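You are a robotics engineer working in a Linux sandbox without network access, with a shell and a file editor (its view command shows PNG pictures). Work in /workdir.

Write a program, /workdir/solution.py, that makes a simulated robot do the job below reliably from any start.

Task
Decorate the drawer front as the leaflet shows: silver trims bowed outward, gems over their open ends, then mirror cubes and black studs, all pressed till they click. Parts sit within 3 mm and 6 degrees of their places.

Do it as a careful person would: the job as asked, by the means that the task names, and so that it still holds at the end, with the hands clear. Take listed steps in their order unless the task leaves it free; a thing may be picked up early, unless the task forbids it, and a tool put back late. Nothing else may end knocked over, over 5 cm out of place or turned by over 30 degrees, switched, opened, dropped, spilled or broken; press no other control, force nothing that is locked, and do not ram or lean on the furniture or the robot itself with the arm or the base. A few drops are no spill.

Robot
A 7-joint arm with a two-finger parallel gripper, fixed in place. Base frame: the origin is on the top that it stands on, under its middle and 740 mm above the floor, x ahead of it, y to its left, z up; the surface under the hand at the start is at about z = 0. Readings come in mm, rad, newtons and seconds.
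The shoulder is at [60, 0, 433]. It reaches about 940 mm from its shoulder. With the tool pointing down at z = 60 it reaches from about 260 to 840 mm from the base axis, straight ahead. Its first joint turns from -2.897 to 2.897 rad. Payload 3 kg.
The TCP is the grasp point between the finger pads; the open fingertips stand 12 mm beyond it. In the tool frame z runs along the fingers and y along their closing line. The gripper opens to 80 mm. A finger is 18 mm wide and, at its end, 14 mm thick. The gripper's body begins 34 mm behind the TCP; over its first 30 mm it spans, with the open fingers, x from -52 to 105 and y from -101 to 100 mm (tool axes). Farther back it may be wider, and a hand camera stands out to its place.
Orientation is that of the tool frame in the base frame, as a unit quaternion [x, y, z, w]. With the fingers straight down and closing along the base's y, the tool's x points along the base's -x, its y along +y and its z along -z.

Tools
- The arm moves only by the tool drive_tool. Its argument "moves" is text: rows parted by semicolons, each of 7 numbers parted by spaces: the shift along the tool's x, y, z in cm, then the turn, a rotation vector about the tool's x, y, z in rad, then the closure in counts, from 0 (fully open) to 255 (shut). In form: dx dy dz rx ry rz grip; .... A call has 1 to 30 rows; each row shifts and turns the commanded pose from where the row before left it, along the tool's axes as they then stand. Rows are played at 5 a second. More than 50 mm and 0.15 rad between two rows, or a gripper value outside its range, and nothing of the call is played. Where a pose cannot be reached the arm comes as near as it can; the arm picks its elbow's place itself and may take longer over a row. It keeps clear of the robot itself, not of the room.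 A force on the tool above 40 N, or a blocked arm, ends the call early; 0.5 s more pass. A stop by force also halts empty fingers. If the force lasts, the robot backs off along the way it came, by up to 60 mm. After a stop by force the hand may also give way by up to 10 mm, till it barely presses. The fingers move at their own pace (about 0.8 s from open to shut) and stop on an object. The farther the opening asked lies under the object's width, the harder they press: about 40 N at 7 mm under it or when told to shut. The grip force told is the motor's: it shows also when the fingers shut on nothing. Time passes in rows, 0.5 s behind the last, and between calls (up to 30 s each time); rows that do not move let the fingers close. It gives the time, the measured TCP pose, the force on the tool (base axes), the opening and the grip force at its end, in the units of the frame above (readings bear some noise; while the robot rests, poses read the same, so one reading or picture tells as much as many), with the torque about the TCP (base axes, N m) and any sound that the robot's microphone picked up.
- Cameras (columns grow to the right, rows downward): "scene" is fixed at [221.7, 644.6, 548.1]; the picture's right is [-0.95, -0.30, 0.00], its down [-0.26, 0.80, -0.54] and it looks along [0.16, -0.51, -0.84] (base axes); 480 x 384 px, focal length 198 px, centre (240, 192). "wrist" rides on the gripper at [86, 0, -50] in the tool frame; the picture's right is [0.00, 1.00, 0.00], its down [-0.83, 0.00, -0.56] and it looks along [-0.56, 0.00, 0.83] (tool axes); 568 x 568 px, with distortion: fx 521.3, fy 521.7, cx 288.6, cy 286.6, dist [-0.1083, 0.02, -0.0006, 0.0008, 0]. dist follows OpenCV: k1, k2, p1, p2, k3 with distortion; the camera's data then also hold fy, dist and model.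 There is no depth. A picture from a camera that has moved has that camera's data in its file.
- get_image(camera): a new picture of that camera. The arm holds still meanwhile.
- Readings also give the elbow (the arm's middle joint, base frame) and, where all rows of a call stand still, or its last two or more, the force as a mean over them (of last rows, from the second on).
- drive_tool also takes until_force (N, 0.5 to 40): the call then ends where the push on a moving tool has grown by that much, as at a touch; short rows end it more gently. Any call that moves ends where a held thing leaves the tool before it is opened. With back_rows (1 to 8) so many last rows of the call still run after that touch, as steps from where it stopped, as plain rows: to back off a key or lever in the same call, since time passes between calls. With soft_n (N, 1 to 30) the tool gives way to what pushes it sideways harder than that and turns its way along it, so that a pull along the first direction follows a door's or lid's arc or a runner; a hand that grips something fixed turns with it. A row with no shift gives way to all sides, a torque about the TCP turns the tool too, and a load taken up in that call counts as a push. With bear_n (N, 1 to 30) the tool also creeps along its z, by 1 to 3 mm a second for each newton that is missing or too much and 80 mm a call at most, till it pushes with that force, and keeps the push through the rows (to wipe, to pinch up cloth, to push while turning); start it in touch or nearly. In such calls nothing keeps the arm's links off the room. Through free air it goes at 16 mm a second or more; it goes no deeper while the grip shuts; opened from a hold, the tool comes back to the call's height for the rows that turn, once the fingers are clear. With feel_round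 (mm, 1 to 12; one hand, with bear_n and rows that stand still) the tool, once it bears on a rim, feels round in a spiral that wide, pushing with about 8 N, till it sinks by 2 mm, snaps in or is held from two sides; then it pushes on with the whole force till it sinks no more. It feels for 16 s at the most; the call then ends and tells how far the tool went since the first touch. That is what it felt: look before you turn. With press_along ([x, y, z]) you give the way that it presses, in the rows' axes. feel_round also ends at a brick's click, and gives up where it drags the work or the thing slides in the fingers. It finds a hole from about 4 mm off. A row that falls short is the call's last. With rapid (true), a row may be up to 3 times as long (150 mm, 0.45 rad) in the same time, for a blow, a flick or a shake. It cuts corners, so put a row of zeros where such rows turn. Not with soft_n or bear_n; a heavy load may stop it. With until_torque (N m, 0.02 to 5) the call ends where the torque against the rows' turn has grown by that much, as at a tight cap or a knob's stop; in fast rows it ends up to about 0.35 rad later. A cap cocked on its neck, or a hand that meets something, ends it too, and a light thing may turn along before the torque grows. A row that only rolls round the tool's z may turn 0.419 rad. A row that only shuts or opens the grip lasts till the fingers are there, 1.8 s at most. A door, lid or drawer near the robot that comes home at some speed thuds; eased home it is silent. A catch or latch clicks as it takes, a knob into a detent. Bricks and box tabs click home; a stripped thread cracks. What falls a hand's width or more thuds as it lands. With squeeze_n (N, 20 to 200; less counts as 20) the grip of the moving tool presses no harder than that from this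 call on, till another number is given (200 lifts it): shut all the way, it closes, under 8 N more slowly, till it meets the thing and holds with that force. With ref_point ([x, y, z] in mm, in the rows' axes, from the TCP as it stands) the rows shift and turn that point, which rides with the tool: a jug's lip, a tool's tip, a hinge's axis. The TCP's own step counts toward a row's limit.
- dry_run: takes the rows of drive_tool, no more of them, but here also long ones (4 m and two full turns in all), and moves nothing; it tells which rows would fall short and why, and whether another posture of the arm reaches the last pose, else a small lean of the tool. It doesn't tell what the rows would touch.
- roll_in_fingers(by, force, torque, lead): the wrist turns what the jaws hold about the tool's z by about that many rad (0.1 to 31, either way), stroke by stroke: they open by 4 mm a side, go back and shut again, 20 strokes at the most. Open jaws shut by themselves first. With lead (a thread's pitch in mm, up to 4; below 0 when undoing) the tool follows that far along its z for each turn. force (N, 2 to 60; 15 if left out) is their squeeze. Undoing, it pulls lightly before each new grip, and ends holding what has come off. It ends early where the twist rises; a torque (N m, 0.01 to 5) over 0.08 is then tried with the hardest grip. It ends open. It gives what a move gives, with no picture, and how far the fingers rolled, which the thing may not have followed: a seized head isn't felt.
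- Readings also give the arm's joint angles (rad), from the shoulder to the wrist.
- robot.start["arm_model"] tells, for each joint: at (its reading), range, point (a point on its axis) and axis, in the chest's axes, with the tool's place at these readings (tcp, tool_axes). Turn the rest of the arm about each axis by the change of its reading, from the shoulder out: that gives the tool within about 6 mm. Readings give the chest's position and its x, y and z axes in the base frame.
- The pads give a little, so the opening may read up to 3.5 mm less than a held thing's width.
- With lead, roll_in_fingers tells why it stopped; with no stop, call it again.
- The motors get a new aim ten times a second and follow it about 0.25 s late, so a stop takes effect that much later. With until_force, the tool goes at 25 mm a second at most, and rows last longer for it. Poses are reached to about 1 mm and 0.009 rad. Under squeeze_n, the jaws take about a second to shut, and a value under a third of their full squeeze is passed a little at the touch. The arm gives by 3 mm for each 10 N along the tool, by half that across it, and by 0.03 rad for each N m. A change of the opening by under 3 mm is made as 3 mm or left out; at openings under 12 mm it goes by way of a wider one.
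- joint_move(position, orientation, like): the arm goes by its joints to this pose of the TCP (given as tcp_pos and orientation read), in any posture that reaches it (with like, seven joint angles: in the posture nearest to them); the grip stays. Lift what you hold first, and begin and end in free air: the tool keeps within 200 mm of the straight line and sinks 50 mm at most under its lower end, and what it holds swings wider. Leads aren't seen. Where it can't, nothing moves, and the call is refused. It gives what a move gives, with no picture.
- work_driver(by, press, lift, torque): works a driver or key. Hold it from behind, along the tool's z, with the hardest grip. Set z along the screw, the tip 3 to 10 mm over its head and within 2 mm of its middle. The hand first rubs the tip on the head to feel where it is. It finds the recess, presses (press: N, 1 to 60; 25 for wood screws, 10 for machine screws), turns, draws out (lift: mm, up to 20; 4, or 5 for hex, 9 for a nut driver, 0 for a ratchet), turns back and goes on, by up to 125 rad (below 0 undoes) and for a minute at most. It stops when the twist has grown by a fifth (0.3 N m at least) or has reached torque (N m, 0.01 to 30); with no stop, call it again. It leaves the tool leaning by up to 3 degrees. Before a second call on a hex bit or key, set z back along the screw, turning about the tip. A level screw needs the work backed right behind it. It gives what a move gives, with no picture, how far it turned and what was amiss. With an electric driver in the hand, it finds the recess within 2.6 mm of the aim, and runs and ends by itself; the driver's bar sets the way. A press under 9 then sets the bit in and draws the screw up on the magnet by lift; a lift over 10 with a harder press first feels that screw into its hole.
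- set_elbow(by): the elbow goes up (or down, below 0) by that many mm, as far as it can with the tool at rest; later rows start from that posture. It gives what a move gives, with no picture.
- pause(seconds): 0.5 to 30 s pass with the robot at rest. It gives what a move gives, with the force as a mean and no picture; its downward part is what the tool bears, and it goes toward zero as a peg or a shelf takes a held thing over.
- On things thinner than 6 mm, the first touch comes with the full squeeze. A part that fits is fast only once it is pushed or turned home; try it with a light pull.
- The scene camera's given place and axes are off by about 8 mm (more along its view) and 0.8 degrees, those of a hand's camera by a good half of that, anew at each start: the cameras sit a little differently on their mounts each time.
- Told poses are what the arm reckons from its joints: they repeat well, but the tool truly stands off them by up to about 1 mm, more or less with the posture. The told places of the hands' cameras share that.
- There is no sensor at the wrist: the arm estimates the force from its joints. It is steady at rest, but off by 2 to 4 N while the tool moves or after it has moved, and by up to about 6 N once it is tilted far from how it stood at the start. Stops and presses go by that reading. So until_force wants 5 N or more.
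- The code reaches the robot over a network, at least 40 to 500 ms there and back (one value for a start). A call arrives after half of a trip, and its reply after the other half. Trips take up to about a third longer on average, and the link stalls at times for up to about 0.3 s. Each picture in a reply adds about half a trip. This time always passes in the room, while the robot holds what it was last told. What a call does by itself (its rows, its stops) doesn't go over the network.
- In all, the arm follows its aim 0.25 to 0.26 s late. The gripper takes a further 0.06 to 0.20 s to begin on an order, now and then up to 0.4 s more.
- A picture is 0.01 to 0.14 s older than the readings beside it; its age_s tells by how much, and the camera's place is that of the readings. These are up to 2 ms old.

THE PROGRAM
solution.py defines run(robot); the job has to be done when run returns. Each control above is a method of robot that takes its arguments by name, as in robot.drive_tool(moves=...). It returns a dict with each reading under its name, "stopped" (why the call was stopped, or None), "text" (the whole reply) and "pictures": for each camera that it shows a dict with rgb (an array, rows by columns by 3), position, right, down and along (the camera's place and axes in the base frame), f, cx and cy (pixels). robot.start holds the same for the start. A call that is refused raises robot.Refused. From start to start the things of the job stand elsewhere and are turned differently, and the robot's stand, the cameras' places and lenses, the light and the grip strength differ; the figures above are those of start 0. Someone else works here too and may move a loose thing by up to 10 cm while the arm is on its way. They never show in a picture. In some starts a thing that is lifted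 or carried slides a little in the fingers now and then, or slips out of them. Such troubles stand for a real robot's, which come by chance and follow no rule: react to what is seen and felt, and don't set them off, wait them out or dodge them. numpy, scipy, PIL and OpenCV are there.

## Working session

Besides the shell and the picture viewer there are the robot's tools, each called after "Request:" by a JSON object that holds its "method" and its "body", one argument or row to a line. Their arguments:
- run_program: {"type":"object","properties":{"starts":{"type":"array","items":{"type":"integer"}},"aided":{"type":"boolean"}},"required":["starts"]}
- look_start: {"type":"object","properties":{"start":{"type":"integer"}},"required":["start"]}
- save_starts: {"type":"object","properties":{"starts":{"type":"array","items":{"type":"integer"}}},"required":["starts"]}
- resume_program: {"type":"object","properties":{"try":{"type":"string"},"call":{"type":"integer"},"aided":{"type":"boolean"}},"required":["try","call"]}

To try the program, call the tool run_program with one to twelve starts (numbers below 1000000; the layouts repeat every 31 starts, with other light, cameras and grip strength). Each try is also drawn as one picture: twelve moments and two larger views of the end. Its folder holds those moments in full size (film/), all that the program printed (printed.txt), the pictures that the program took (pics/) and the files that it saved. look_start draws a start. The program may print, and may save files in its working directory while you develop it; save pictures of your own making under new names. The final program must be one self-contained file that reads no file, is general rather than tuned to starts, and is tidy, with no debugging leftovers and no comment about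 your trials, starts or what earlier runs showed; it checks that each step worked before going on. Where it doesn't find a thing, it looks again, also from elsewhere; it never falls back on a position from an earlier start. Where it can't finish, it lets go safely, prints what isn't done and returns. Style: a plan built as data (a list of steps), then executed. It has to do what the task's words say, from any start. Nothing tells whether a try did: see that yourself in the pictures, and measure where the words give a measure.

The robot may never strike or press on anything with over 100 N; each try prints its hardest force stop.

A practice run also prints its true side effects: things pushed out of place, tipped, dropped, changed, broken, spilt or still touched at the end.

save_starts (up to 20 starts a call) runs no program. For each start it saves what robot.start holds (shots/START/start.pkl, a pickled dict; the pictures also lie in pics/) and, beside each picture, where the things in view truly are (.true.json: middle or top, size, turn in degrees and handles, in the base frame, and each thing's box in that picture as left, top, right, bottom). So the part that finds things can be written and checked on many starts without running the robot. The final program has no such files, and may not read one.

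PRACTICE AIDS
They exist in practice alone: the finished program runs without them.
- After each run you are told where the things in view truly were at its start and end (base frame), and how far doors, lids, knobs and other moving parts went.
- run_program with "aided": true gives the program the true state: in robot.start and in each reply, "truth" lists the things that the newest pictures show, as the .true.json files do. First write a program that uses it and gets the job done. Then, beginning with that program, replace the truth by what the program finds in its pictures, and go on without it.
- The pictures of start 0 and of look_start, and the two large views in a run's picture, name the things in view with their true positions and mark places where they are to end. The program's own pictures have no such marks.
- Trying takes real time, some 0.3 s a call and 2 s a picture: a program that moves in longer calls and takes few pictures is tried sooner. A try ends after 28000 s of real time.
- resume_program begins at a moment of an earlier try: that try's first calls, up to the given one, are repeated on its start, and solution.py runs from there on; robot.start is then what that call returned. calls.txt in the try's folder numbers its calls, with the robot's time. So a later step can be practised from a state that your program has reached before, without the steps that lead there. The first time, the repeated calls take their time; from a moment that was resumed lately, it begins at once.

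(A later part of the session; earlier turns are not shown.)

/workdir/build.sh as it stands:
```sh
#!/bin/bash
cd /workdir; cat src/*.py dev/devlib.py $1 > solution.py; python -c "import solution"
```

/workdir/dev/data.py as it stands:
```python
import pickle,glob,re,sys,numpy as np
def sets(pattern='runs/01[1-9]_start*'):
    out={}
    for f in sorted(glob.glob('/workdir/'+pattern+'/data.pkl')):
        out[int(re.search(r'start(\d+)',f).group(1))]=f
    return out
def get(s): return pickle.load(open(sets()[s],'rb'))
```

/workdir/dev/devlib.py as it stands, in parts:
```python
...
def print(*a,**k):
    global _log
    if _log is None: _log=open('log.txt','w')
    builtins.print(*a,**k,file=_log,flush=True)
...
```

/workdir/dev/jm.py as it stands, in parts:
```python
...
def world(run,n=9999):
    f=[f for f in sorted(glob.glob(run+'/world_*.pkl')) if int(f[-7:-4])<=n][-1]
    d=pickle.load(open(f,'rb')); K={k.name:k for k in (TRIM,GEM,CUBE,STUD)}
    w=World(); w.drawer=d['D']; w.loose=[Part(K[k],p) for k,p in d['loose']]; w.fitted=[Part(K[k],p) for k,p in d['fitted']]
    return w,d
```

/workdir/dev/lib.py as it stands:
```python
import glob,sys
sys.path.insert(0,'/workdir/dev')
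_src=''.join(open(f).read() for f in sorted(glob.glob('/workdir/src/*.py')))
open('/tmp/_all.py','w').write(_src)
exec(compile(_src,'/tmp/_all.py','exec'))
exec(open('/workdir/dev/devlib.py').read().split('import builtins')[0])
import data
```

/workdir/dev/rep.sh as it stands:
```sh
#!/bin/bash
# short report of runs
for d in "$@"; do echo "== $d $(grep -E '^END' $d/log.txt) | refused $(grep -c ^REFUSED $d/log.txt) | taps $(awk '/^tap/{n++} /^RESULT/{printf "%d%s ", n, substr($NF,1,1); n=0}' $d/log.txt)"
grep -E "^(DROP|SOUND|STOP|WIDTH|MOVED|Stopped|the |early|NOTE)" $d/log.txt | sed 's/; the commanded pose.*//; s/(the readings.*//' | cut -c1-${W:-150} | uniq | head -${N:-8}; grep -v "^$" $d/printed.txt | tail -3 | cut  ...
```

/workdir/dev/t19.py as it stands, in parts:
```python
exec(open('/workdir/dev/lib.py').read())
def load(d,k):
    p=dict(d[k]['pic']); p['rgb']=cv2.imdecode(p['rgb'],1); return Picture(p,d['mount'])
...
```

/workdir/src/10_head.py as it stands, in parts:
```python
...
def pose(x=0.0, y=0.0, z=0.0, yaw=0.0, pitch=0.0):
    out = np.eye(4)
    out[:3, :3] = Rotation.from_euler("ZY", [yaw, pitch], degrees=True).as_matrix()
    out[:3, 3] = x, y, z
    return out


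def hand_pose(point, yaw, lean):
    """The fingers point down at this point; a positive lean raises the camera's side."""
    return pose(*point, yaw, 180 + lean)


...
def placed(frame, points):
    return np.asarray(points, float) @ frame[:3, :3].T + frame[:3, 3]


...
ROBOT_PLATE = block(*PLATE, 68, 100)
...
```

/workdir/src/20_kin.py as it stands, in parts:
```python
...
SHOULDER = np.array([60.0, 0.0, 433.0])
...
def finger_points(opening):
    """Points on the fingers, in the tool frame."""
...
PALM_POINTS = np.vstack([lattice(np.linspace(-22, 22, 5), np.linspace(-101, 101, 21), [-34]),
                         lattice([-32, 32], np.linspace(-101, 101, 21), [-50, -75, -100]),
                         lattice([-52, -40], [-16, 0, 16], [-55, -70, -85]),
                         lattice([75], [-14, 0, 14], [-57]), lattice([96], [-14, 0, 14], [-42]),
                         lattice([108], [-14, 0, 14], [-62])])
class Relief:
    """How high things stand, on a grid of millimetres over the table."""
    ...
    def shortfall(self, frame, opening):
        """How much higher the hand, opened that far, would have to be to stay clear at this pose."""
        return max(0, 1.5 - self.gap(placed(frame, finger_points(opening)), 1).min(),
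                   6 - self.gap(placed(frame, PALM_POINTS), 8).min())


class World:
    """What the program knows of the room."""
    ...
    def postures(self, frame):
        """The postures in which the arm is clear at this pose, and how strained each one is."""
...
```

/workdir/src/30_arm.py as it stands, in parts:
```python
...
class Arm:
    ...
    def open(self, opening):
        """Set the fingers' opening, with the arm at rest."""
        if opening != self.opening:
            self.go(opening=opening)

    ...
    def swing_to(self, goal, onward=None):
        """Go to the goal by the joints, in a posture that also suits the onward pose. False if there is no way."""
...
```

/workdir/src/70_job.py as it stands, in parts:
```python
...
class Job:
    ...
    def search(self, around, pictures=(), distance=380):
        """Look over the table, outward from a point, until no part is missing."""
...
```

Request:
{"method": "run_program", "body": {
  "starts": [1,21,24,26],
  "aided": true
}}

```text
start 1: the program ran to its end; ended at 2151 s after 883 calls; force stops 0; side effects: none; picture: runs/028_start1/film.png
truly, at the start (base frame, mm): bowed trim middle [234.0, 695.0, 22.0], turned -94.0 degrees; bowed trim middle [236.0, 95.0, 22.0], turned -86.0 degrees; gem plug middle [406.0, 417.0, 25.0], turned -124.0 degrees; gem plug middle [398.0, 768.0, 25.0], turned -177.0 degrees; gem plug middle [354.0, 34.0, 25.0], turned -62.0 degrees; gem plug middle [446.0, 71.0, 25.0], turned -42.0 degrees; mirror cube middle [399.0, 579.0, 22.0], turned -178.0 degrees; mirror cube middle [404.0, 475.0, 22.0], turned 110.0 degrees; mirror cube middle [410.0, 280.0, 22.0], turned -88.0 degrees; mirror cube middle [410.0, 205.0, 22.0], turned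 -83.0 degrees; black gem stud middle [227.0, 801.0, 19.0], turned -93.0 degrees; black gem stud middle [225.0, 10.0, 19.0], turned -90.0 degrees; leaflet middle [577.0, 395.0, 133.0], turned -90.0 degrees; green project board middle [305.0, 395.0, 13.0], turned -90.0 degrees; drawer front middle [260.0, 395.0, 24.0], turned -90.0 degrees
truly, at the end (base frame, mm): bowed trim middle [259.0, 568.0, 38.0], turned 90.0 degrees; bowed trim middle [259.0, 222.0, 38.0], turned -89.0 degrees; gem plug middle [197.0, 230.0, 41.0], turned 30.0 degrees; gem plug middle [321.0, 558.0, 41.0], turned -90.0 degrees; gem plug middle [321.0, 232.0, 41.0], turned -90.0 degrees; gem plug middle [300.0, 532.0, 41.0], turned -100.0 degrees; mirror cube middle [399.0, 579.0, 22.0], turned -178.0 degrees; mirror cube middle [404.0, 475.0, 22.0], turned 110.0 degrees; mirror cube middle [410.0, 280.0, 22.0], turned -88.0 degrees; mirror cube middle [410.0, 205.0, 22.0], turned -83.0 degrees; black gem stud middle [227.0, 801.0, 19.0], turned -93.0 degrees; black gem stud middle [225.0, 10.0, 19.0], turned -90.0 degrees; drawer front middle [260.0, 395.0, 24.0], turned -90.0 degrees; green project board middle [305.0, 395.0, 13.0], turned -90.0 degrees; leaflet middle [577.0, 395.0, 133.0], turned -90.0 degrees

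start 21: the program ran to its end; ended at 828 s after 413 calls; force stops 1, the hardest at 40 N; side effects: none; picture: runs/028_start21/film.png
truly, at the start (base frame, mm): bowed trim middle [234.0, 645.0, 22.0], turned -94.0 degrees; bowed trim middle [236.0, 45.0, 22.0], turned -86.0 degrees; gem plug middle [437.0, 390.0, 25.0], turned 82.0 degrees; gem plug middle [348.0, 715.0, 25.0], turned -79.0 degrees; gem plug middle [394.0, -15.0, 25.0], turned -149.0 degrees; gem plug middle [408.0, -117.0, 13.0], turned 39.0 degrees; mirror cube middle [423.0, 575.0, 22.0], turned -161.0 degrees; mirror cube middle [410.0, 460.0, 22.0], turned -93.0 degrees; mirror cube middle [410.0, 230.0, 22.0], turned -88.0 degrees; mirror cube middle [410.0, 155.0, 22.0], turned -83.0 degrees; black gem stud middle [242.0, 761.0, 19.0], turned 174.0 degrees; black gem stud middle [224.0, -15.0, 19.0], turned 159.0 degrees; leaflet middle [577.0, 345.0, 133.0], turned -90.0 degrees; green project board middle [305.0, 345.0, 13.0], turned -90.0 degrees; drawer front middle [260.0, 345.0, 24.0], turned -90.0 degrees
truly, at the end (base frame, mm): bowed trim middle [260.0, 517.0, 38.0], turned 90.0 degrees; gem plug middle [321.0, 508.0, 41.0], turned -89.0 degrees; gem plug middle [193.0, 508.0, 41.0], turned -89.0 degrees; mirror cube middle [234.0, 345.0, 38.0], turned 179.0 degrees; mirror cube middle [260.0, 357.0, 38.0], turned 0.0 degrees; mirror cube middle [260.0, 332.0, 38.0], turned -90.0 degrees; mirror cube middle [285.0, 345.0, 38.0], turned -90.0 degrees; black gem stud middle [260.0, 425.0, 35.0], turned 173.0 degrees; black gem stud middle [260.0, 265.0, 35.0], turned -172.0 degrees; drawer front middle [260.0, 345.0, 24.0], turned -90.0 degrees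; green project board middle [305.0, 345.0, 13.0], turned -90.0 degrees; leaflet middle [577.0, 345.0, 133.0], turned -90.0 degrees

start 24: the program ran to its end; ended at 879 s after 494 calls; force stops 0; side effects: none; picture: runs/028_start24/film.png
truly, at the start (base frame, mm): bowed trim middle [234.0, 445.0, 22.0], turned -94.0 degrees; bowed trim middle [236.0, -155.0, 22.0], turned -86.0 degrees; gem plug middle [419.0, -191.0, 25.0], turned -136.0 degrees; gem plug middle [324.0, -188.0, 25.0], turned 5.0 degrees; mirror cube middle [399.0, 173.0, 22.0], turned -51.0 degrees; mirror cube middle [410.0, 30.0, 22.0], turned -88.0 degrees; mirror cube middle [412.0, -83.0, 22.0], turned 159.0 degrees; leaflet middle [582.0, 30.0, 133.0], turned -89.0 degrees; green project board middle [305.0, 145.0, 13.0], turned -90.0 degrees; drawer front middle [260.0, 145.0, 24.0], turned -90.0 degrees
truly, at the end (base frame, mm): bowed trim middle [262.0, 318.0, 38.0], turned 89.0 degrees; bowed trim middle [262.0, -27.0, 38.0], turned -90.0 degrees; gem plug middle [370.0, -152.0, 25.0], turned -91.0 degrees; gem plug middle [327.0, -19.0, 41.0], turned 31.0 degrees; mirror cube middle [410.0, 30.0, 22.0], turned -88.0 degrees; mirror cube middle [412.0, -83.0, 22.0], turned 159.0 degrees; leaflet middle [582.0, 30.0, 133.0], turned -89.0 degrees; green project board middle [305.0, 145.0, 13.0], turned -90.0 degrees; drawer front middle [261.0, 146.0, 24.0], turned -90.0 degrees

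start 26: the program ran to its end; ended at 902 s after 460 calls; force stops 0; side effects: none; picture: runs/028_start26/film.png
truly, at the start (base frame, mm): bowed trim middle [657.0, 325.0, 22.0], turned -139.0 degrees; bowed trim middle [233.0, -100.0, 22.0], turned -131.0 degrees; gem plug middle [733.0, 268.0, 25.0], turned 132.0 degrees; gem plug middle [861.0, 277.0, 25.0], turned 46.0 degrees; gem plug middle [341.0, -250.0, 25.0], turned -118.0 degrees; gem plug middle [236.0, -335.0, 18.0], turned 97.0 degrees; mirror cube middle [704.0, 124.0, 22.0], turned -143.0 degrees; mirror cube middle [612.0, 49.0, 22.0], turned -37.0 degrees; mirror cube middle [506.0, -67.0, 22.0], turned -122.0 degrees; mirror cube middle [412.0, -170.0, 22.0], turned -125.0 degrees; black gem stud middle [694.0, 377.0, 19.0], turned 146.0 degrees; leaflet middle [697.0, -130.0, 133.0], turned -135.0 degrees; green project board middle [495.0, 64.0, 13.0], turned -135.0 degrees; drawer front middle [463.0, 95.0, 24.0], turned -135.0 degrees
truly, at the end (base frame, mm): bowed trim middle [584.0, 220.0, 38.0], turned 47.0 degrees; bowed trim middle [340.0, -26.0, 38.0], turned -134.0 degrees; gem plug middle [305.0, 27.0, 41.0], turned 105.0 degrees; gem plug middle [623.0, 163.0, 41.0], turned -15.0 degrees; gem plug middle [391.0, -62.0, 41.0], turned -135.0 degrees; gem plug middle [532.0, 254.0, 41.0], turned -15.0 degrees; mirror cube middle [481.0, 78.0, 38.0], turned -135.0 degrees; mirror cube middle [472.0, 105.0, 38.0], turned 45.0 degrees; mirror cube middle [454.0, 87.0, 38.0], turned -135.0 degrees; mirror cube middle [445.0, 114.0, 38.0], turned -135.0 degrees; black gem stud middle [519.0, 153.0, 35.0], turned -118.0 degrees; drawer front middle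 [463.0, 96.0, 24.0], turned -135.0 degrees; green project board middle [495.0, 64.0, 13.0], turned -135.0 degrees; leaflet middle [697.0, -130.0, 133.0], turned -135.0 degrees
```

```bash
cd /workdir && N=14 dev/rep.sh runs/028_*; grep -h "^slide" runs/028_*/log.txt | sort -k2,2 -k4,4n | awk '{a[$2]=a[$2]" "$4} END{for(k in a) print k, substr(a[k],1,100)}'
```

```text
== runs/028_start1 END 2150.8 calls 883 fitted 5 | refused 0 | taps 1s 1s 1c 1c 1c 
WIDTH call 180 joint_move 38.6 -> 37.5 [193.3, 557.9, 106.0]
the near left gem: the gem has slid in the fingers
DROP call 186 joint_move 334.8 [312.6, 474.5, 100.5] 0.0
the near left gem: the part slipped out of the fingers
the near left gem: no loose gem was found
Stopped: the near left gem could not be fitted. Not done: the near left gem, the right cube, the left cube, the far cube, the near cube, the right stu
== runs/028_start21 END 828.4 calls 412 fitted 12 | refused 1 | taps 1s 1s 1c 1c 1c 1c 1c 1c 1c 1c 1c 1c 
STOP call 65 drive_tool stopped in row 4: the force on the tool passed its limit at 40 N 
== runs/028_start24 END 879.2 calls 447 fitted 3 | refused 47 | taps 1s 1s 1c 
the near right gem: the arm finds no way to where it has to go
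the near right gem: the gem has slid in the fingers
Stopped: the near right gem could not be fitted. Not done: the near right gem, the far left gem, the near left gem, the right cube, the left cube, the
== runs/028_start26 END 901.7 calls 460 fitted 12 | refused 0 | taps 1s 1s 1c 2c 1c 1c 1c 1c 1c 1c 1c 1c 
MOVED call 227 drive_tool drawer front [463.0, 95.0, 24.0] -135.0 -> [464.0, 97.0, 24.0] -135.0
the far cube: the cube has slid in the fingers
the right stud: the stud has slid in the fingers
SOUND call 407 drive_tool heard: pop
cube  0.88 1.35 1.36 1.38 1.40 1.43 1.45 1.51 1.63
stud  0.90 1.39 1.42 1.43 1.45
trim  1.47 1.48 1.52 1.62 1.69 1.71 1.72 1.73
gem  0.51 0.61 0.63 0.63 0.69 0.69 0.72 0.74 0.79 0.81 1.48 1.70 2.24 2.27 2.44 2.48 2.48 2.58 2.59 2.66
```

```bash
cd /workdir && grep -v "^JM\|^REFUSED\|^ *[-0-9]" runs/028_start24/log.txt | awk '/STEP the near right gem/{f=1} f' | head -24 | cut -c1-200; echo; grep -v "^JM" runs/028_start26/log.txt | grep -B12 -A14 "heard: pop" | cut -c1-190;  grep -v "^JM" runs/028_start26/log.txt | grep -B6 -A6 "^MOVED" | cut -c1-190
```

```text
STEP the near right gem 227.9
inspect gem 1 0.85 [ 422.04 -190.88   10.  ] -15.7
pick gem grasp [ 416.32 -192.34   35.5 ] yaw 14 z [ 0.17  0.04 -0.98] open 56 cost 4.14
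shut #134 t 244.2 [416.6, -191.9, 35.5] F [-0.6, -0.5, -0.9] T [0.08, -0.21, 0.05] w 38.8 25.7 []
the near right gem: the arm finds no way to where it has to go
set down [ 411.02 -212.85   10.  ] [ 406.22 -215.59   35.5 ] [ 0.15  0.08 -0.99]
touch -0.1 #141 t 255.9 [406.7, -216.2, 35.4] F [-0.4, -1.1, 0.0] T [0.23, 0.0, 0.3] w 38.8 25.3 ['stopped in row 8']
inspect gem 1 0.85 [ 411.22 -211.65   10.  ] -0.7
pick gem grasp [ 416.29 -214.66   35.5 ] yaw 149 z [-0.15  0.09 -0.98] open 56 cost 3.98
shut #152 t 278.6 [415.9, -215.3, 34.9] F [0.2, -0.7, 0.0] T [0.05, -0.02, 0.12] w 38.8 26.2 []
GRIP call 163 d [-0.12 -0.68 -0.18] dyaw -0.3 tilt 1
slide gem 0.47 2.44
tap [0. 0. 0.] [10.58 -1.57 23.8 ] #164 t 304.2 [212.8, -17.5, 74.7] F [0.2, 0.0, -0.7] T [-0.1, 0.04, 0.04] w 38.8 26.0 ['stopped in row 3']
  press 23.7 #165 t 305.8 [212.6, -16.9, 74.6] F [-0.7, 1.5, 6.6] T [-0.12, -0.04, 0.04] w 38.8 26.1 []
GRIP call 169 d [ 4.53 -0.16 -6.21] dyaw 0.1 tilt 26
slide gem 0.11 0.69
the near right gem: the gem has slid in the fingers
set down [ 380.91 -137.89   10.  ] [ 377.98 -143.     34.9 ] [ 0.09  0.15 -0.98]
touch 2.4 #176 t 324.7 [377.5, -143.7, 37.3] F [0.9, 0.4, 0.8] T [-0.27, -0.03, 0.08] w 38.8 25.6 ['stopped in row 5']
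inspect gem 1 0.86 [ 374.23 -148.77   10.  ] -89.4
pick gem grasp [ 380.12 -148.71   35.5 ] yaw 181 z [-0.17 -0.   -0.98] open 56 cost 4.07
shut #186 t 348.2 [380.2, -148.9, 35.4] F [-0.4, -0.7, 0.1] T [0.03, -0.19, 0.12] w 38.8 26.0 []
GRIP call 196 d [-0.58 -0.35 -0.1 ] dyaw -0.4 tilt 1
slide gem 0.54 2.48

shut #389 t 771.8 [516.7, -40.0, 24.0] F [-0.5, 0.6, -2.5] T [-0.14, -0.01, 0.18] w 17.8 33.0 []
GRIP call 397 d [ 0.08 -0.41  1.3 ] dyaw 0.0 tilt 0
slide stud 0.53 1.45
tap [0. 0. 0.] [-0.05 -0.13  3.3 ] #398 t 787.4 [406.4, 40.1, 43.3] F [-0.1, -0.4, -0.1] T [-0.05, -0.21, 0.08] w 17.8 33.6 ['stopped in row 1']
  press 2.7 #399 t 789.3 [406.4, 39.7, 42.7] F [1.8, -0.2, 0.4] T [-0.07, -0.17, 0.02] w 17.8 33.2 []
  press 0.3 #400 t 791.2 [406.7, 40.1, 40.3] F [-1.2, -0.6, -0.6] T [-0.09, -0.22, 0.13] w 17.8 32.5 []
  press 0.1 #401 t 793.1 [406.9, 40.1, 40.1] F [-3.0, -0.3, 5.4] T [-0.12, -0.24, 0.14] w 17.8 32.9 []
  press 0.0 #402 t 794.9 [407.1, 39.9, 40.0] F [-2.5, 0.6, 10.7] T [-0.11, -0.22, 0.12] w 17.8 33.0 []
  press -0.1 #403 t 796.8 [407.2, 40.0, 39.9] F [-3.7, -1.6, 16.9] T [-0.1, -0.23, 0.11] w 17.8 32.9 []
  press -0.2 #404 t 798.7 [407.2, 39.9, 39.8] F [-3.9, 1.4, 21.9] T [-0.08, -0.25, 0.12] w 17.8 32.9 []
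  press -0.3 #405 t 800.5 [407.1, 40.1, 39.7] F [-3.8, -1.2, 25.1] T [-0.2, -0.27, 0.13] w 17.8 32.4 []
  press -0.3 #406 t 802.1 [407.1, 40.1, 39.7] F [-5.6, -1.4, 27.9] T [-0.19, -0.51, 0.16] w 17.8 33.2 ['heard: snap']
SOUND call 407 drive_tool heard: pop
  eased 0.2 #407 t 803.6 [407.1, 39.9, 40.2] F [-0.3, 0.8, 10.2] T [-0.04, -0.26, 0.15] w 17.8 33.0 ['heard: pop']
RESULT the right stud clicked
STEP the left stud 807.4
inspect stud 3 0.79 [ 166.01 -150.75   10.  ] -135.0
pick stud grasp [ 166.01 -150.75   26.48] yaw 285 z [-0.17  0.62 -0.77] open 36 cost 4.74
shut #419 t 828.0 [166.2, -150.4, 26.6] F [-0.4, 1.0, -2.6] T [-0.09, -0.02, -0.13] w 18.2 33.3 []
set down [ 282.72 -274.45   10.  ] [ 282.51 -274.25   26.6 ] [-0.32  0.56 -0.77]
touch -0.2 #425 t 838.7 [282.8, -274.4, 26.4] F [-0.7, -0.4, -1.6] T [0.03, 0.04, -0.19] w 18.2 33.3 ['stopped in row 9']
inspect stud 3 0.78 [ 283.54 -274.65   10.  ] -135.0
pick stud grasp [ 283.54 -274.65   24.  ] yaw 45 z [ 0.  0. -1.] open 36 cost 0.11
shut #436 t 859.2 [282.9, -274.6, 23.7] F [-1.0, -0.3, -0.2] T [-0.04, -0.05, -0.03] w 18.5 33.2 []
GRIP call 444 d [-1.18 -0.74  0.6 ] dyaw 0.0 tilt 1
slide stud 0.60 1.39
tap [0. 0. 0.] [-0.19  0.1   8.6 ] #445 t 875.9 [519.0, 153.2, 48.3] F [-0.9, -1.1, -1.3] T [-0.01, -0.04, 0.06] w 18.5 33.2 ['stopped in row 1']
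  press 8.5 #446 t 877.8 [519.4, 153.3, 48.2] F [-2.6, -2.1, 4.1] T [-0.02, -0.13, 0.04] w 18.5 32.9 []
shut #214 t 441.9 [285.9, -278.5, 35.6] F [0.3, -0.2, -1.8] T [-0.09, -0.05, 0.05] w 38.8 32.8 []
GRIP call 223 d [ 0.28 -0.7   0.21] dyaw -0.2 tilt 1
slide gem 0.55 3.15
tap [0. 0. 0.] [0.51 0.47 1.2 ] #224 t 462.2 [537.1, 253.9, 52.8] F [-1.3, -0.3, -0.2] T [0.06, -0.27, 0.01] w 38.8 32.8 ['stopped in row 2']
  press 1.0 #225 t 464.1 [536.9, 253.9, 52.6] F [-0.6, -0.2, 3.1] T [0.08, -0.3, -0.02] w 38.8 32.7 []
  press 0.8 #226 t 465.9 [537.2, 254.0, 52.4] F [-2.2, -0.8, 8.3] T [0.04, -0.27, 0.01] w 38.8 32.7 []
MOVED call 227 drive_tool drawer front [463.0, 95.0, 24.0] -135.0 -> [464.0, 97.0, 24.0] -135.0
  press 0.0 #227 t 467.8 [537.2, 254.2, 51.6] F [-3.5, -1.9, 11.4] T [0.03, -0.3, 0.03] w 38.8 32.9 ['heard: snap']
  eased 0.0 #228 t 468.8 [537.2, 254.2, 51.6] F [-0.1, -0.2, 3.4] T [0.08, -0.35, 0.03] w 38.8 33.2 []
RESULT the near left gem clicked
STEP the right cube 472.6
inspect cube 2 0.8 [505.55 -65.83  10.  ] -122.0
pick cube grasp [505.55 -65.83  35.5 ] yaw 328 z [ 0. -0. -1.] open 40.6 cost 0.20
```

```bash
cd /workdir && grep -h "^SOUND" runs/*/log.txt | awk '{print $5,$6,$7}' | sort | uniq -c; grep -l "heard: pop" runs/*/log.txt runs/*/printed.txt; sed -n '160,175p' runs/028_start24/calls.txt | cut -c1-170; grep -n "^JM 15[0-9]\|^JM 16[0-9]" runs/028_start24/log.txt | cut -c1-220; ls dev; grep -h -i -m2 "short\|itself" runs/00*/printed.txt | cut -c1-400 | head -5
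```

```text
      1 heard: pop 
runs/028_start26/log.txt
160 297.1 s drive_tool
161 300.6 s drive_tool
162 302.6 s drive_tool
163 302.8 s get_image
164 304.2 s drive_tool
165 305.8 s drive_tool
166 307.3 s drive_tool
167 310.1 s drive_tool
168 311.0 s drive_tool
169 311.1 s get_image
170 312.6 s drive_tool
171 314.8 s joint_move
172 316.6 s joint_move
173 319.5 s joint_move
174 320.7 s drive_tool
175 323.0 s drive_tool
111:JM 155 282.2 [-0.787, 0.475, 0.188, 2.489, -0.276, 0.374, -2.948] [-0.641, 0.319, 0.101, 2.782, -1.046, 0.248, -2.378] [-0.644, 0.319, 0.101, 2.784, -1.04, 0.244, -2.389]
114:JM 156 285.9 [-0.644, 0.319, 0.101, 2.784, -1.04, 0.244, -2.389] [-0.112, 0.255, -0.0, 2.896, 0.503, 0.213, -0.486] [-0.141, 0.257, 0.021, 2.897, 0.471, 0.211, -0.473]
116:JM 157 288.7 [-0.141, 0.257, 0.021, 2.897, 0.471, 0.211, -0.473] [-0.218, 0.25, 0.001, 2.925, -0.86, 0.133, -0.869] [-0.206, 0.251, -0.01, 2.925, -0.86, 0.133, -0.864]
121:JM 158 294.5 [-0.206, 0.251, -0.01, 2.925, -0.86, 0.133, -0.864] [-0.567, 0.372, 0.692, 2.805, 2.366, -0.31, 0.879] [-0.569, 0.37, 0.695, 2.808, 2.358, -0.307, 0.888]
a.png
b.png
base.py
c.png
cal7.npy
cal_0.pkl
cal_1.pkl
cal_10.pkl
cal_11.pkl
cal_12.pkl
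cal_2.pkl
cal_3.pkl
cal_4.pkl
cal_5.pkl
cal_6.pkl
cal_7.pkl
cal_8.pkl
cal_9.pkl
cam.py
core0.py
data.py
devlib.py
e1.py
e2.py
e3.py
exp.py
fit0.py
grips.py
jm.py
kin.py
layouts.py
lib.py
mont.py
rect0.py
rep.sh
sheet.py
sheet0.png
sheet1.png
sheet2.png
t1.py
t10.py
t11.py
t12.py
t13.py
t14.py
t15.py
t16.py
t17.py
t18.py
t19.py
t2.py
t3.py
t4.py
t5.py
t6.py
t7.py
t8.py
t9.py
t_cal.py
t_cal2.py
t_col.py
t_det.py
t_fine.py
wsheet0.png
wsheet1.png
wsheet2.png
out of reach, approached as far as the arm can: row 9 (row 9: the arm is stretched; short by 26.0 mm and 0.0 rad)
{'stopped': None, 'text': "would fall short: row 1, 2 (row 1: the arm would meet the robot's body; short by 162.0 mm and 0.0 rad; no clear posture reaches the last pose from here; it does with the tool turned by [-0.367, 0.367, 0.0] rad about the base axes)", 'would fall short': "row 1, 2 (row 1: the arm would meet the robot's body; short by 162.0 mm and 0.0 rad; no clear posture reaches the last 
[192, 75] 0 would fall short: row 1, 2 (row 1: the arm would meet the robot's body; short by 162.0 mm and 0.0 rad; no clear posture reaches the last pose from here; it does with the tool turned by [-0.367, 0.367, 0.0] rad about the base axes)
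```

```bash
cd /workdir && cat > dev/e4.py <<'E'

def run(robot):
    import re
    job=Job(robot); arm=job.arm; job.world.drawer=pose(260,145,0,-90); out=[]
    for yaw,lean in [(0,40),(0,30),(0,20),(0,10),(0,0),(180,-20),(180,-10),(180,0),(60,20),(120,0),(90,0),(240,0),(300,20),(150,-10),(30,30)]:
        f=hand_pose((300,-16,130),yaw,lean)
        try:
            if not arm.swing_to(f): print(yaw,lean,'no way'); continue
        except Trouble as t: print(t); continue
        for y,z in ((-16,51),(-16,75),(-16,101),(70,51),(70,101)):
            R=f[:3,:3]; rows=[np.array([265,y,z])-f[:3,3]]+[np.array([-3.5,0,0])]*29
            r=robot.dry_run(moves=';'.join(' '.join('%.4f'%v for v in [*(d@R/10),0,0,0])+' 130' for d in rows))
            m=re.search(r'\(row (\d+): (.*?); short by ([\d.]+)',r['text'])
            if m: out.append((yaw,lean,265-3.5*(int(m[1])-1)+float(m[3]),y,z,m[2]))
            else: out.append((yaw,lean,None,y,z,r['text'][:40]))
    pickle.dump(out,open('lim.pkl','wb'))
E
./build.sh dev/e4.py
```

```text
(no output)
```

Request:
{"method": "run_program", "body": {
  "starts": [24],
  "aided": true
}}

```text
start 24: the program ran to its end; ended at 52 s after 90 calls; force stops 0; side effects: none; picture: runs/029_start24/film.png
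truly, at the start (base frame, mm): bowed trim middle [234.0, 445.0, 22.0], turned -94.0 degrees; bowed trim middle [236.0, -155.0, 22.0], turned -86.0 degrees; gem plug middle [419.0, -191.0, 25.0], turned -136.0 degrees; gem plug middle [324.0, -188.0, 25.0], turned 5.0 degrees; mirror cube middle [399.0, 173.0, 22.0], turned -51.0 degrees; mirror cube middle [410.0, 30.0, 22.0], turned -88.0 degrees; mirror cube middle [412.0, -83.0, 22.0], turned 159.0 degrees; leaflet middle [582.0, 30.0, 133.0], turned -89.0 degrees; green project board middle [305.0, 145.0, 13.0], turned -90.0 degrees; drawer front middle [260.0, 145.0, 24.0], turned -90.0 degrees
truly, at the end (base frame, mm): bowed trim middle [234.0, 445.0, 22.0], turned -94.0 degrees; bowed trim middle [236.0, -155.0, 22.0], turned -86.0 degrees; gem plug middle [419.0, -191.0, 25.0], turned -136.0 degrees; gem plug middle [324.0, -188.0, 25.0], turned 5.0 degrees; mirror cube middle [410.0, 30.0, 22.0], turned -88.0 degrees; mirror cube middle [412.0, -83.0, 22.0], turned 159.0 degrees; drawer front middle [260.0, 145.0, 24.0], turned -90.0 degrees; green project board middle [305.0, 145.0, 13.0], turned -90.0 degrees; leaflet middle [582.0, 30.0, 133.0], turned -89.0 degrees
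```

```bash
cd /workdir && cat runs/029_start24/log.txt | grep -v "^REF\|^ " | head -5; cat > dev/t20.py <<'E'
exec(open('/workdir/dev/lib.py').read())
import collections
L=pickle.load(open('runs/029_start24/lim.pkl','rb')); T=collections.defaultdict(list)
for yaw,lean,x,y,z,why in L:
    T[yaw,lean].append('%5s %s'%('-' if x is None else '%.0f'%x, why.replace('the arm would meet the robot\'s body','B').replace('the arm ','')[:14].ljust(14)))
print('(y,z)=(-16,51),(-16,75),(-16,101),(70,51),(70,101)')
for k,v in T.items(): print(str(k).ljust(11),'|'.join(v))
print(set(l[-1] for l in L))
E
python dev/t20.py
```

```text
(y,z)=(-16,51),(-16,75),(-16,101),(70,51),(70,101)
(0, 40)       202 B             |  202 B             |  194 B             |  187 B             |  182 B             
(0, 30)       222 B             |  221 B             |  216 B             |  207 B             |  202 B             
(0, 20)       240 B             |  241 B             |  234 B             |  226 B             |  220 B             
(0, 10)       252 B             |  257 B             |  254 B             |  236 B             |  240 B             
(0, 0)        258 B             |  273 B             |  272 B             |  244 B             |  257 B             
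(180, -20)    182 B             |  208 B             |  220 B             |  168 B             |  204 joint 4, 7 at 
(180, -10)    194 B             |  199 B             |  202 B             |  184 B             |  191 B             
(180, 0)      207 B             |  213 B             |  213 B             |  201 B             |  202 B             
(60, 20)      233 B             |  233 B             |  240 B             |  233 B             |  208 B             
(120, 0)      242 B             |  235 B             |  238 B             |  252 B             |  252 B             
(90, 0)       263 B             |  264 B             |  262 B             |  249 B             |  248 B             
(240, 0)      252 B             |  255 B             |  254 B             |  243 B             |  200 B             
(300, 20)     234 B             |  215 B             |  212 B             |  234 B             |  246 B             
(150, -10)    206 B             |  202 B             |  206 B             |  205 B             |  216 B             
(30, 30)      212 B             |  210 B             |  206 B             |  210 B             |  204 B             
{"the arm would meet the robot's body", 'joint 4, 7 at its end (1 is at the shoulder)'}cat: runs/029_start24/log.txt: No such file or directory
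```

```bash
cd /workdir && cat > dev/t21.py <<'E'
exec(open('/workdir/dev/lib.py').read())
L=pickle.load(open('runs/029_start24/lim.pkl','rb'))
w=World(); w.drawer=pose(260,145,0,-90); rel=Relief([ROBOT_PLATE])
import collections; T=collections.defaultdict(list)
for yaw,lean,x,y,z,why in L:
    f=hand_pose((x,y,z),yaw,lean)
    P=placed(f,PALM_POINTS); F=placed(f,finger_points(39))
    dp=lambda P:np.linalg.norm(P-np.clip(P,ROBOT_PLATE.min(0),ROBOT_PLATE.max(0)),axis=-1).min()
    ax=np.linalg.norm(P-np.clip(P,(60,0,100),SHOULDER),axis=-1); k=ax.argmin()
    mine=next((xx for xx in np.arange(165,300,2.) if len(w.postures(hand_pose((xx,y,z),yaw,lean))[0]) and rel.shortfall(hand_pose((xx,y,z),yaw,lean),47)==0),999)
    T[yaw,lean].append('%+4.0f pl%3.0f ax%4.0f z%4.0f'%(mine-x,min(dp(P),dp(F)),ax[k],P[k,2]))
for k,v in T.items(): print(str(k).ljust(11),' |'.join(v))
E
python dev/t21.py
```

```text
(0, 40)       +2 pl 44 ax  95 z 145 |  +0 pl 40 ax  96 z 169 |  +8 pl 32 ax  88 z 195 |  -8 pl 32 ax  98 z 145 |  -2 pl 19 ax  94 z 195
(0, 30)       -1 pl 37 ax  99 z 159 |  +0 pl 59 ax  98 z 183 |  +6 pl 54 ax  93 z 209 | -10 pl 35 ax 101 z 159 |  -6 pl 41 ax  98 z 209
(0, 20)       -2 pl 28 ax  99 z 146 |  -4 pl 50 ax 101 z 170 |  +3 pl 73 ax  94 z 196 | -12 pl 23 ax 102 z 146 |  -7 pl 59 ax  97 z 196
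(0, 10)       -0 pl 19 ax  96 z 131 |  -6 pl 40 ax 101 z 155 |  -3 pl 62 ax  98 z 181 |  +0 pl  9 ax  98 z 131 | -13 pl 59 ax 101 z 181
(0, 0)        +8 pl 13 ax  90 z 113 | -10 pl 34 ax 105 z 137 |  -9 pl 51 ax 104 z 163 | +20 pl  0 ax  95 z 113 | -18 pl 45 ax 105 z 163
(180, -20)    +2 pl 21 ax  91 z 120 | -25 pl 47 ax 118 z 144 | -37 pl 59 ax 130 z 170 |  -2 pl 11 ax  95 z 120 | -38 pl 43 ax 126 z 170
(180, -10)    +1 pl 15 ax  92 z 114 |  -4 pl 37 ax  97 z 138 |  -6 pl 43 ax 100 z 164 |  -3 pl 14 ax  98 z 114 | -18 pl 32 ax 104 z 164
(180, 0)      +2 pl  9 ax  95 z 106 |  -4 pl 33 ax 101 z 130 |  -4 pl 55 ax 101 z 156 |  +2 pl  6 ax 104 z 106 | -16 pl 45 ax 105 z 156
(60, 20)     +16 pl  0 ax  82 z 109 |  +0 pl  8 ax  82 z 133 | -11 pl 33 ax  89 z 159 | +16 pl  0 ax 121 z 146 |  -3 pl 25 ax  96 z 196
(120, 0)     +19 pl  0 ax  88 z 101 |  -2 pl  9 ax  81 z 125 |  -4 pl 35 ax  84 z 151 | +10 pl  1 ax 100 z 101 | -10 pl 36 ax 101 z 151
(90, 0)       -4 pl 14 ax 103 z  85 |  -9 pl 17 ax 103 z 109 |  -7 pl 37 ax 101 z 135 | +10 pl  0 ax  96 z 101 | -13 pl 35 ax  95 z 151
(240, 0)      +8 pl  1 ax  89 z 101 | -10 pl 12 ax  92 z 125 |  -9 pl 36 ax  91 z 151 | +18 pl  0 ax 122 z 101 | -11 pl 17 ax  99 z 151
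(300, 20)    +15 pl  0 ax  97 z 109 | +18 pl  0 ax  82 z 133 |  +1 pl 25 ax  80 z 159 | +15 pl  0 ax  86 z 109 | -12 pl 37 ax  98 z 159
(150, -10)   +21 pl  0 ax 102 z 114 | -10 pl 10 ax  99 z 138 | -13 pl 32 ax 102 z 164 | +22 pl  0 ax  75 z 106 |  -8 pl 39 ax  86 z 156
(30, 30)      -2 pl 11 ax  97 z 159 |  -4 pl 19 ax  96 z 183 |  +1 pl 29 ax  92 z 209 |  -0 pl  9 ax 102 z 159 |  +0 pl 28 ax  98 z 209
```

```bash
cd /workdir && grep -h -i "'text'" runs/00*/printed.txt | grep -v "would fall short: row" | grep -i "reach\|short" | cut -c1-260 | sort | uniq -c | sort -rn | head -4; grep -h "^\[" runs/00*/printed.txt | grep -v "would fall short: row" | grep -i "reach\|short\|row" | cut -c1-200 | head -3
```

```text
[260, 70] 0 every row is in reach
[260, 70] 90 every row is in reach
[260, 70] -90 every row is in reach
```

```bash
cd /workdir && ls -la src && cat src/30_arm.py | sed -n 1,150p && grep -n "def \|^[A-Z_, ]* = " src/70_job.py src/60_plan.py
```

```text
total 88
drwxr-xr-x 2 agent agent  4096 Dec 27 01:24 .
drwxr-xr-x 8 agent agent  4096 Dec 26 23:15 ..
-rw-r--r-- 1 agent agent  5670 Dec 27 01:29 10_head.py
-rw-r--r-- 1 agent agent 10264 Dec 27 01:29 20_kin.py
-rw-r--r-- 1 agent agent 10109 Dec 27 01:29 30_arm.py
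-rw-r--r-- 1 agent agent  7427 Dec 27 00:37 40_vision.py
-rw-r--r-- 1 agent agent  9709 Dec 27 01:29 50_parts.py
-rw-r--r-- 1 agent agent  7795 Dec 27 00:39 60_plan.py
-rw-r--r-- 1 agent agent 20154 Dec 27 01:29 70_job.py

# ---------------------------------------------------------------- moving the arm

OPEN, SHUT = 80.0, 0.0
NO_LOAD = np.zeros((0, 3))


def stand_off(frame):
    """The same pose, a little higher and farther from the robot's base."""
    outward = (frame[:3, 3] - SHOULDER) * (1, 1, 0)
    return shifted(frame, 40 * (outward / np.linalg.norm(outward) + UP))


class Arm:
    """The robot's controls, in terms of poses."""

    def __init__(self, robot, world):
        self.robot, self.world = robot, world
        self.reply = robot.start
        self.aim, self.opening = self.pose, OPEN
        self.load, self.load_width = NO_LOAD, 0.0   # the held part's points in the tool frame, and its width
        self.clicks = 0

    @property
    def pose(self):
        frame = pose(*self.reply["tcp_pos"])
        frame[:3, :3] = Rotation.from_quat(self.reply["orientation"]).as_matrix()
        return frame

    @property
    def joints(self):
        return np.array(self.reply["joint angles"], float)

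    @property
    def force(self):
        return np.array(self.reply["ft_force"], float)

    @property
    def width(self):
        return self.reply["grip_width"]

    def call(self, control, **arguments):
        """Use a control, keep its readings, count the clicks that are heard and watch the hold."""
        reply = getattr(self.robot, control)(**arguments)
        if "tcp_pos" in reply:
            self.reply = reply
        self.clicks += any(line.startswith("heard") and ("snap" in line or "click" in line)
                           for line in reply["text"].splitlines())
        if len(self.load) and (self.width < self.load_width - 4 or "left the tool" in str(reply.get("stopped"))):
            self.aim, self.load = self.pose, NO_LOAD
            raise Trouble("the part slipped out of the fingers")
        return reply

    def go(self, goal=None, step=40.0, opening=None, still=0, **options):
        """Move in a straight line, so many mm a row, then stand for some rows. False if stopped."""
        goal = self.aim if goal is None else goal
        self.opening = self.opening if opening is None else opening
        shift = goal[:3, 3] - self.aim[:3, 3]
        turn = Rotation.from_matrix(self.aim[:3, :3].T @ goal[:3, :3]).as_rotvec()
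        count = int(np.ceil(max(np.linalg.norm(shift) / step, np.linalg.norm(turn) / 0.12) - 1e-6))
        rows = []
        for i in range(count):
            axes = self.aim[:3, :3] @ Rotation.from_rotvec(turn * i / count).as_matrix()
            rows.append([*(shift @ axes / count / 10), *(turn / count)])
        rows += [[0] * 6] * (still if count else max(still, 1))
        grip = int(round(255 * (1 - np.clip(self.opening, SHUT, OPEN) / OPEN)))
        lines = [" ".join(f"{value:.5f}" for value in row) + f" {grip}" for row in rows]
        for first in range(0, len(lines), 30):
            if self.call("drive_tool", moves=";".join(lines[first:first + 30]), **options)["stopped"]:
                self.aim = self.pose
                return False
        self.aim = goal
        return True

    def open(self, opening):
        """Set the fingers' opening, with the arm at rest."""
        if opening != self.opening:
            self.go(opening=opening)

    def settle(self):
        """Make up for how far the arm stands off its aim."""
        aim = self.aim
        miss = aim[:3, 3] - self.pose[:3, 3]
        if 0.35 < np.linalg.norm(miss[:2]) < 3:
            self.go(shifted(aim, miss * (1, 1, 0)))
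            self.aim = aim

    def travel(self, goal, onward=None):
        """Go through free air to the goal; a cramped start or end is left or entered in a straight line."""
        def arrive():
            return self.swing_to(goal, onward) or (self.swing_to(stand_off(goal), goal) and self.go(goal, step=12))

        if not (arrive() or (self.back_out() and arrive())):
            raise Trouble("the arm finds no way to where it has to go")

    def swing_to(self, goal, onward=None):
        """Go to the goal by the joints, in a posture that also suits the onward pose. False if there is no way."""
        relief = self.world.relief()
        joints, cost = self.world.postures(goal)
        if onward is not None:
            others, other_cost = self.world.postures(onward)
            jumps = abs(joints[:, None] - others).max(-1)
            cost = cost + (other_cost + 4 * jumps).min(1, initial=100)
        cost = cost + 0.02 * ((joints - self.joints) ** 2).sum(1)
        for _ in range(4):
            if not np.isfinite(cost).any():
                break
            end = joints[cost.argmin()]
            cost[abs(joints - end).max(1) < 0.25] = np.inf
            for route in self.routes(end, relief):
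                try:
                    for via in route[:-1]:
                        self.swing(Body(via[None]).frames[0], via)
                    self.swing(goal, end)
                    return True
                except self.robot.Refused as refusal:
                    note("REFUSED", refusal, self.joints, route)
                    break
        return False

    def swing(self, goal, joints):
        """One move by the joints. If something stops the arm, it goes back and shuns that posture from then on."""
        def move(frame, like):
            reply = self.call("joint_move", position=frame[:3, 3].tolist(), like=like.tolist(),
                              orientation=Rotation.from_matrix(frame[:3, :3]).as_quat().tolist())
            self.aim = self.pose if reply["stopped"] else frame
            return reply["stopped"]

        start = self.pose, self.joints
        stopped = move(goal, joints)
        if stopped:
            self.world.blocked.append(self.joints)
            move(*start)
            raise Trouble(f"the arm was stopped on its way: {stopped}")

    def routes(self, end, relief):
        """Lists of postures that lead to the end: low and direct, else by way of raised postures."""
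        def hub(joints):
            x, y = Body(joints[None]).frames[0, :2, 3] - SHOULDER[:2]
            return np.array([np.arctan2(y, x), -0.3, 0, 2.5, 0, 0.95, joints[6]])

        for raised in (False, True):
            stops = [self.joints, hub(self.joints), hub(end), end] if raised else [self.joints, end]
            legs = [self.route(a, b, relief, 3) for a, b in zip(stops, stops[1:])]
            if all(legs):
                yield sum(legs, [])

    def route(self, start, end, relief, depth):
        """Postures that lead from start to end; a way that is not clear is split in the middle."""
        if self.clear(start, end, relief):
src/70_job.py:12:def side_name(place):
src/70_job.py:17:PLAN = ([Step(f"the {side_name(place)} trim", TRIM, place) for place in TRIM_PLACES]
src/70_job.py:22:SEARCH_AREA = (-540, 540, -190, 195)
src/70_job.py:23:ATTEMPTS, TAPS, PUSH = 10, 14, 32
src/70_job.py:27:    def __init__(self, robot):
src/70_job.py:35:    def picture(self):
src/70_job.py:38:    def view(self, point, distance, **choices):
src/70_job.py:43:    def find_drawer(self):
src/70_job.py:63:    def measure_drawer(self):
src/70_job.py:79:    def shows_whole(self, picture, part):
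src/70_job.py:84:    def study(self, picture, box=SEARCH_AREA, floor=BOARD_TOP):
src/70_job.py:102:    def missing(self):
src/70_job.py:107:    def search(self, around, pictures=(), distance=380):
src/70_job.py:130:    def inspect(self, part):
src/70_job.py:158:    def pick(self, transfer):
src/70_job.py:186:    def hand_for(self, target):
src/70_job.py:190:    def let_go(self, rise=HOVER):
src/70_job.py:198:    def set_down(self, target):
src/70_job.py:210:    def push(self, part, start, end):
src/70_job.py:222:    def free(self, part):
src/70_job.py:241:    def press(self, most, free, lowest):
src/70_job.py:253:    def ease_off(self, free):
src/70_job.py:259:    def find_pegs(self, step, home):
src/70_job.py:292:    def insert(self, step, target):
src/70_job.py:312:    def press_on_top(self, part):
src/70_job.py:330:    def choose(self, kind, place):
src/70_job.py:340:    def attempt(self, step):
src/70_job.py:356:    def recover(self):
src/70_job.py:368:    def put_back(self):
src/70_job.py:375:    def carry_out(self, step):
src/70_job.py:386:    def withdraw(self):
src/70_job.py:401:def run(robot):
src/60_plan.py:5:LEANS = (0, 10, -10, 20, -20, 30, -26, 40, 50, 60)
src/60_plan.py:6:HOVER = 62.0
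src/60_plan.py:18:def tilt_of(frame):
src/60_plan.py:22:def grasp_poses(world, part):
src/60_plan.py:41:def plan_transfer(world, part, targets, steepest):
src/60_plan.py:51:    def strain(frame):
src/60_plan.py:72:def plan_fitting(world, part, place):
src/60_plan.py:78:def free_spots(world, part, count=8):
src/60_plan.py:92:def stood_up(part):
src/60_plan.py:101:def resting_places(world, part):
src/60_plan.py:106:def plan_moving(world, part):
src/60_plan.py:111:def can_take(world, part):
src/60_plan.py:115:def blockers(world, part):
src/60_plan.py:121:def plan_push(world, part):
src/60_plan.py:145:def way_out(points):
src/60_plan.py:154:def next_tap(place, kind, misses):
```

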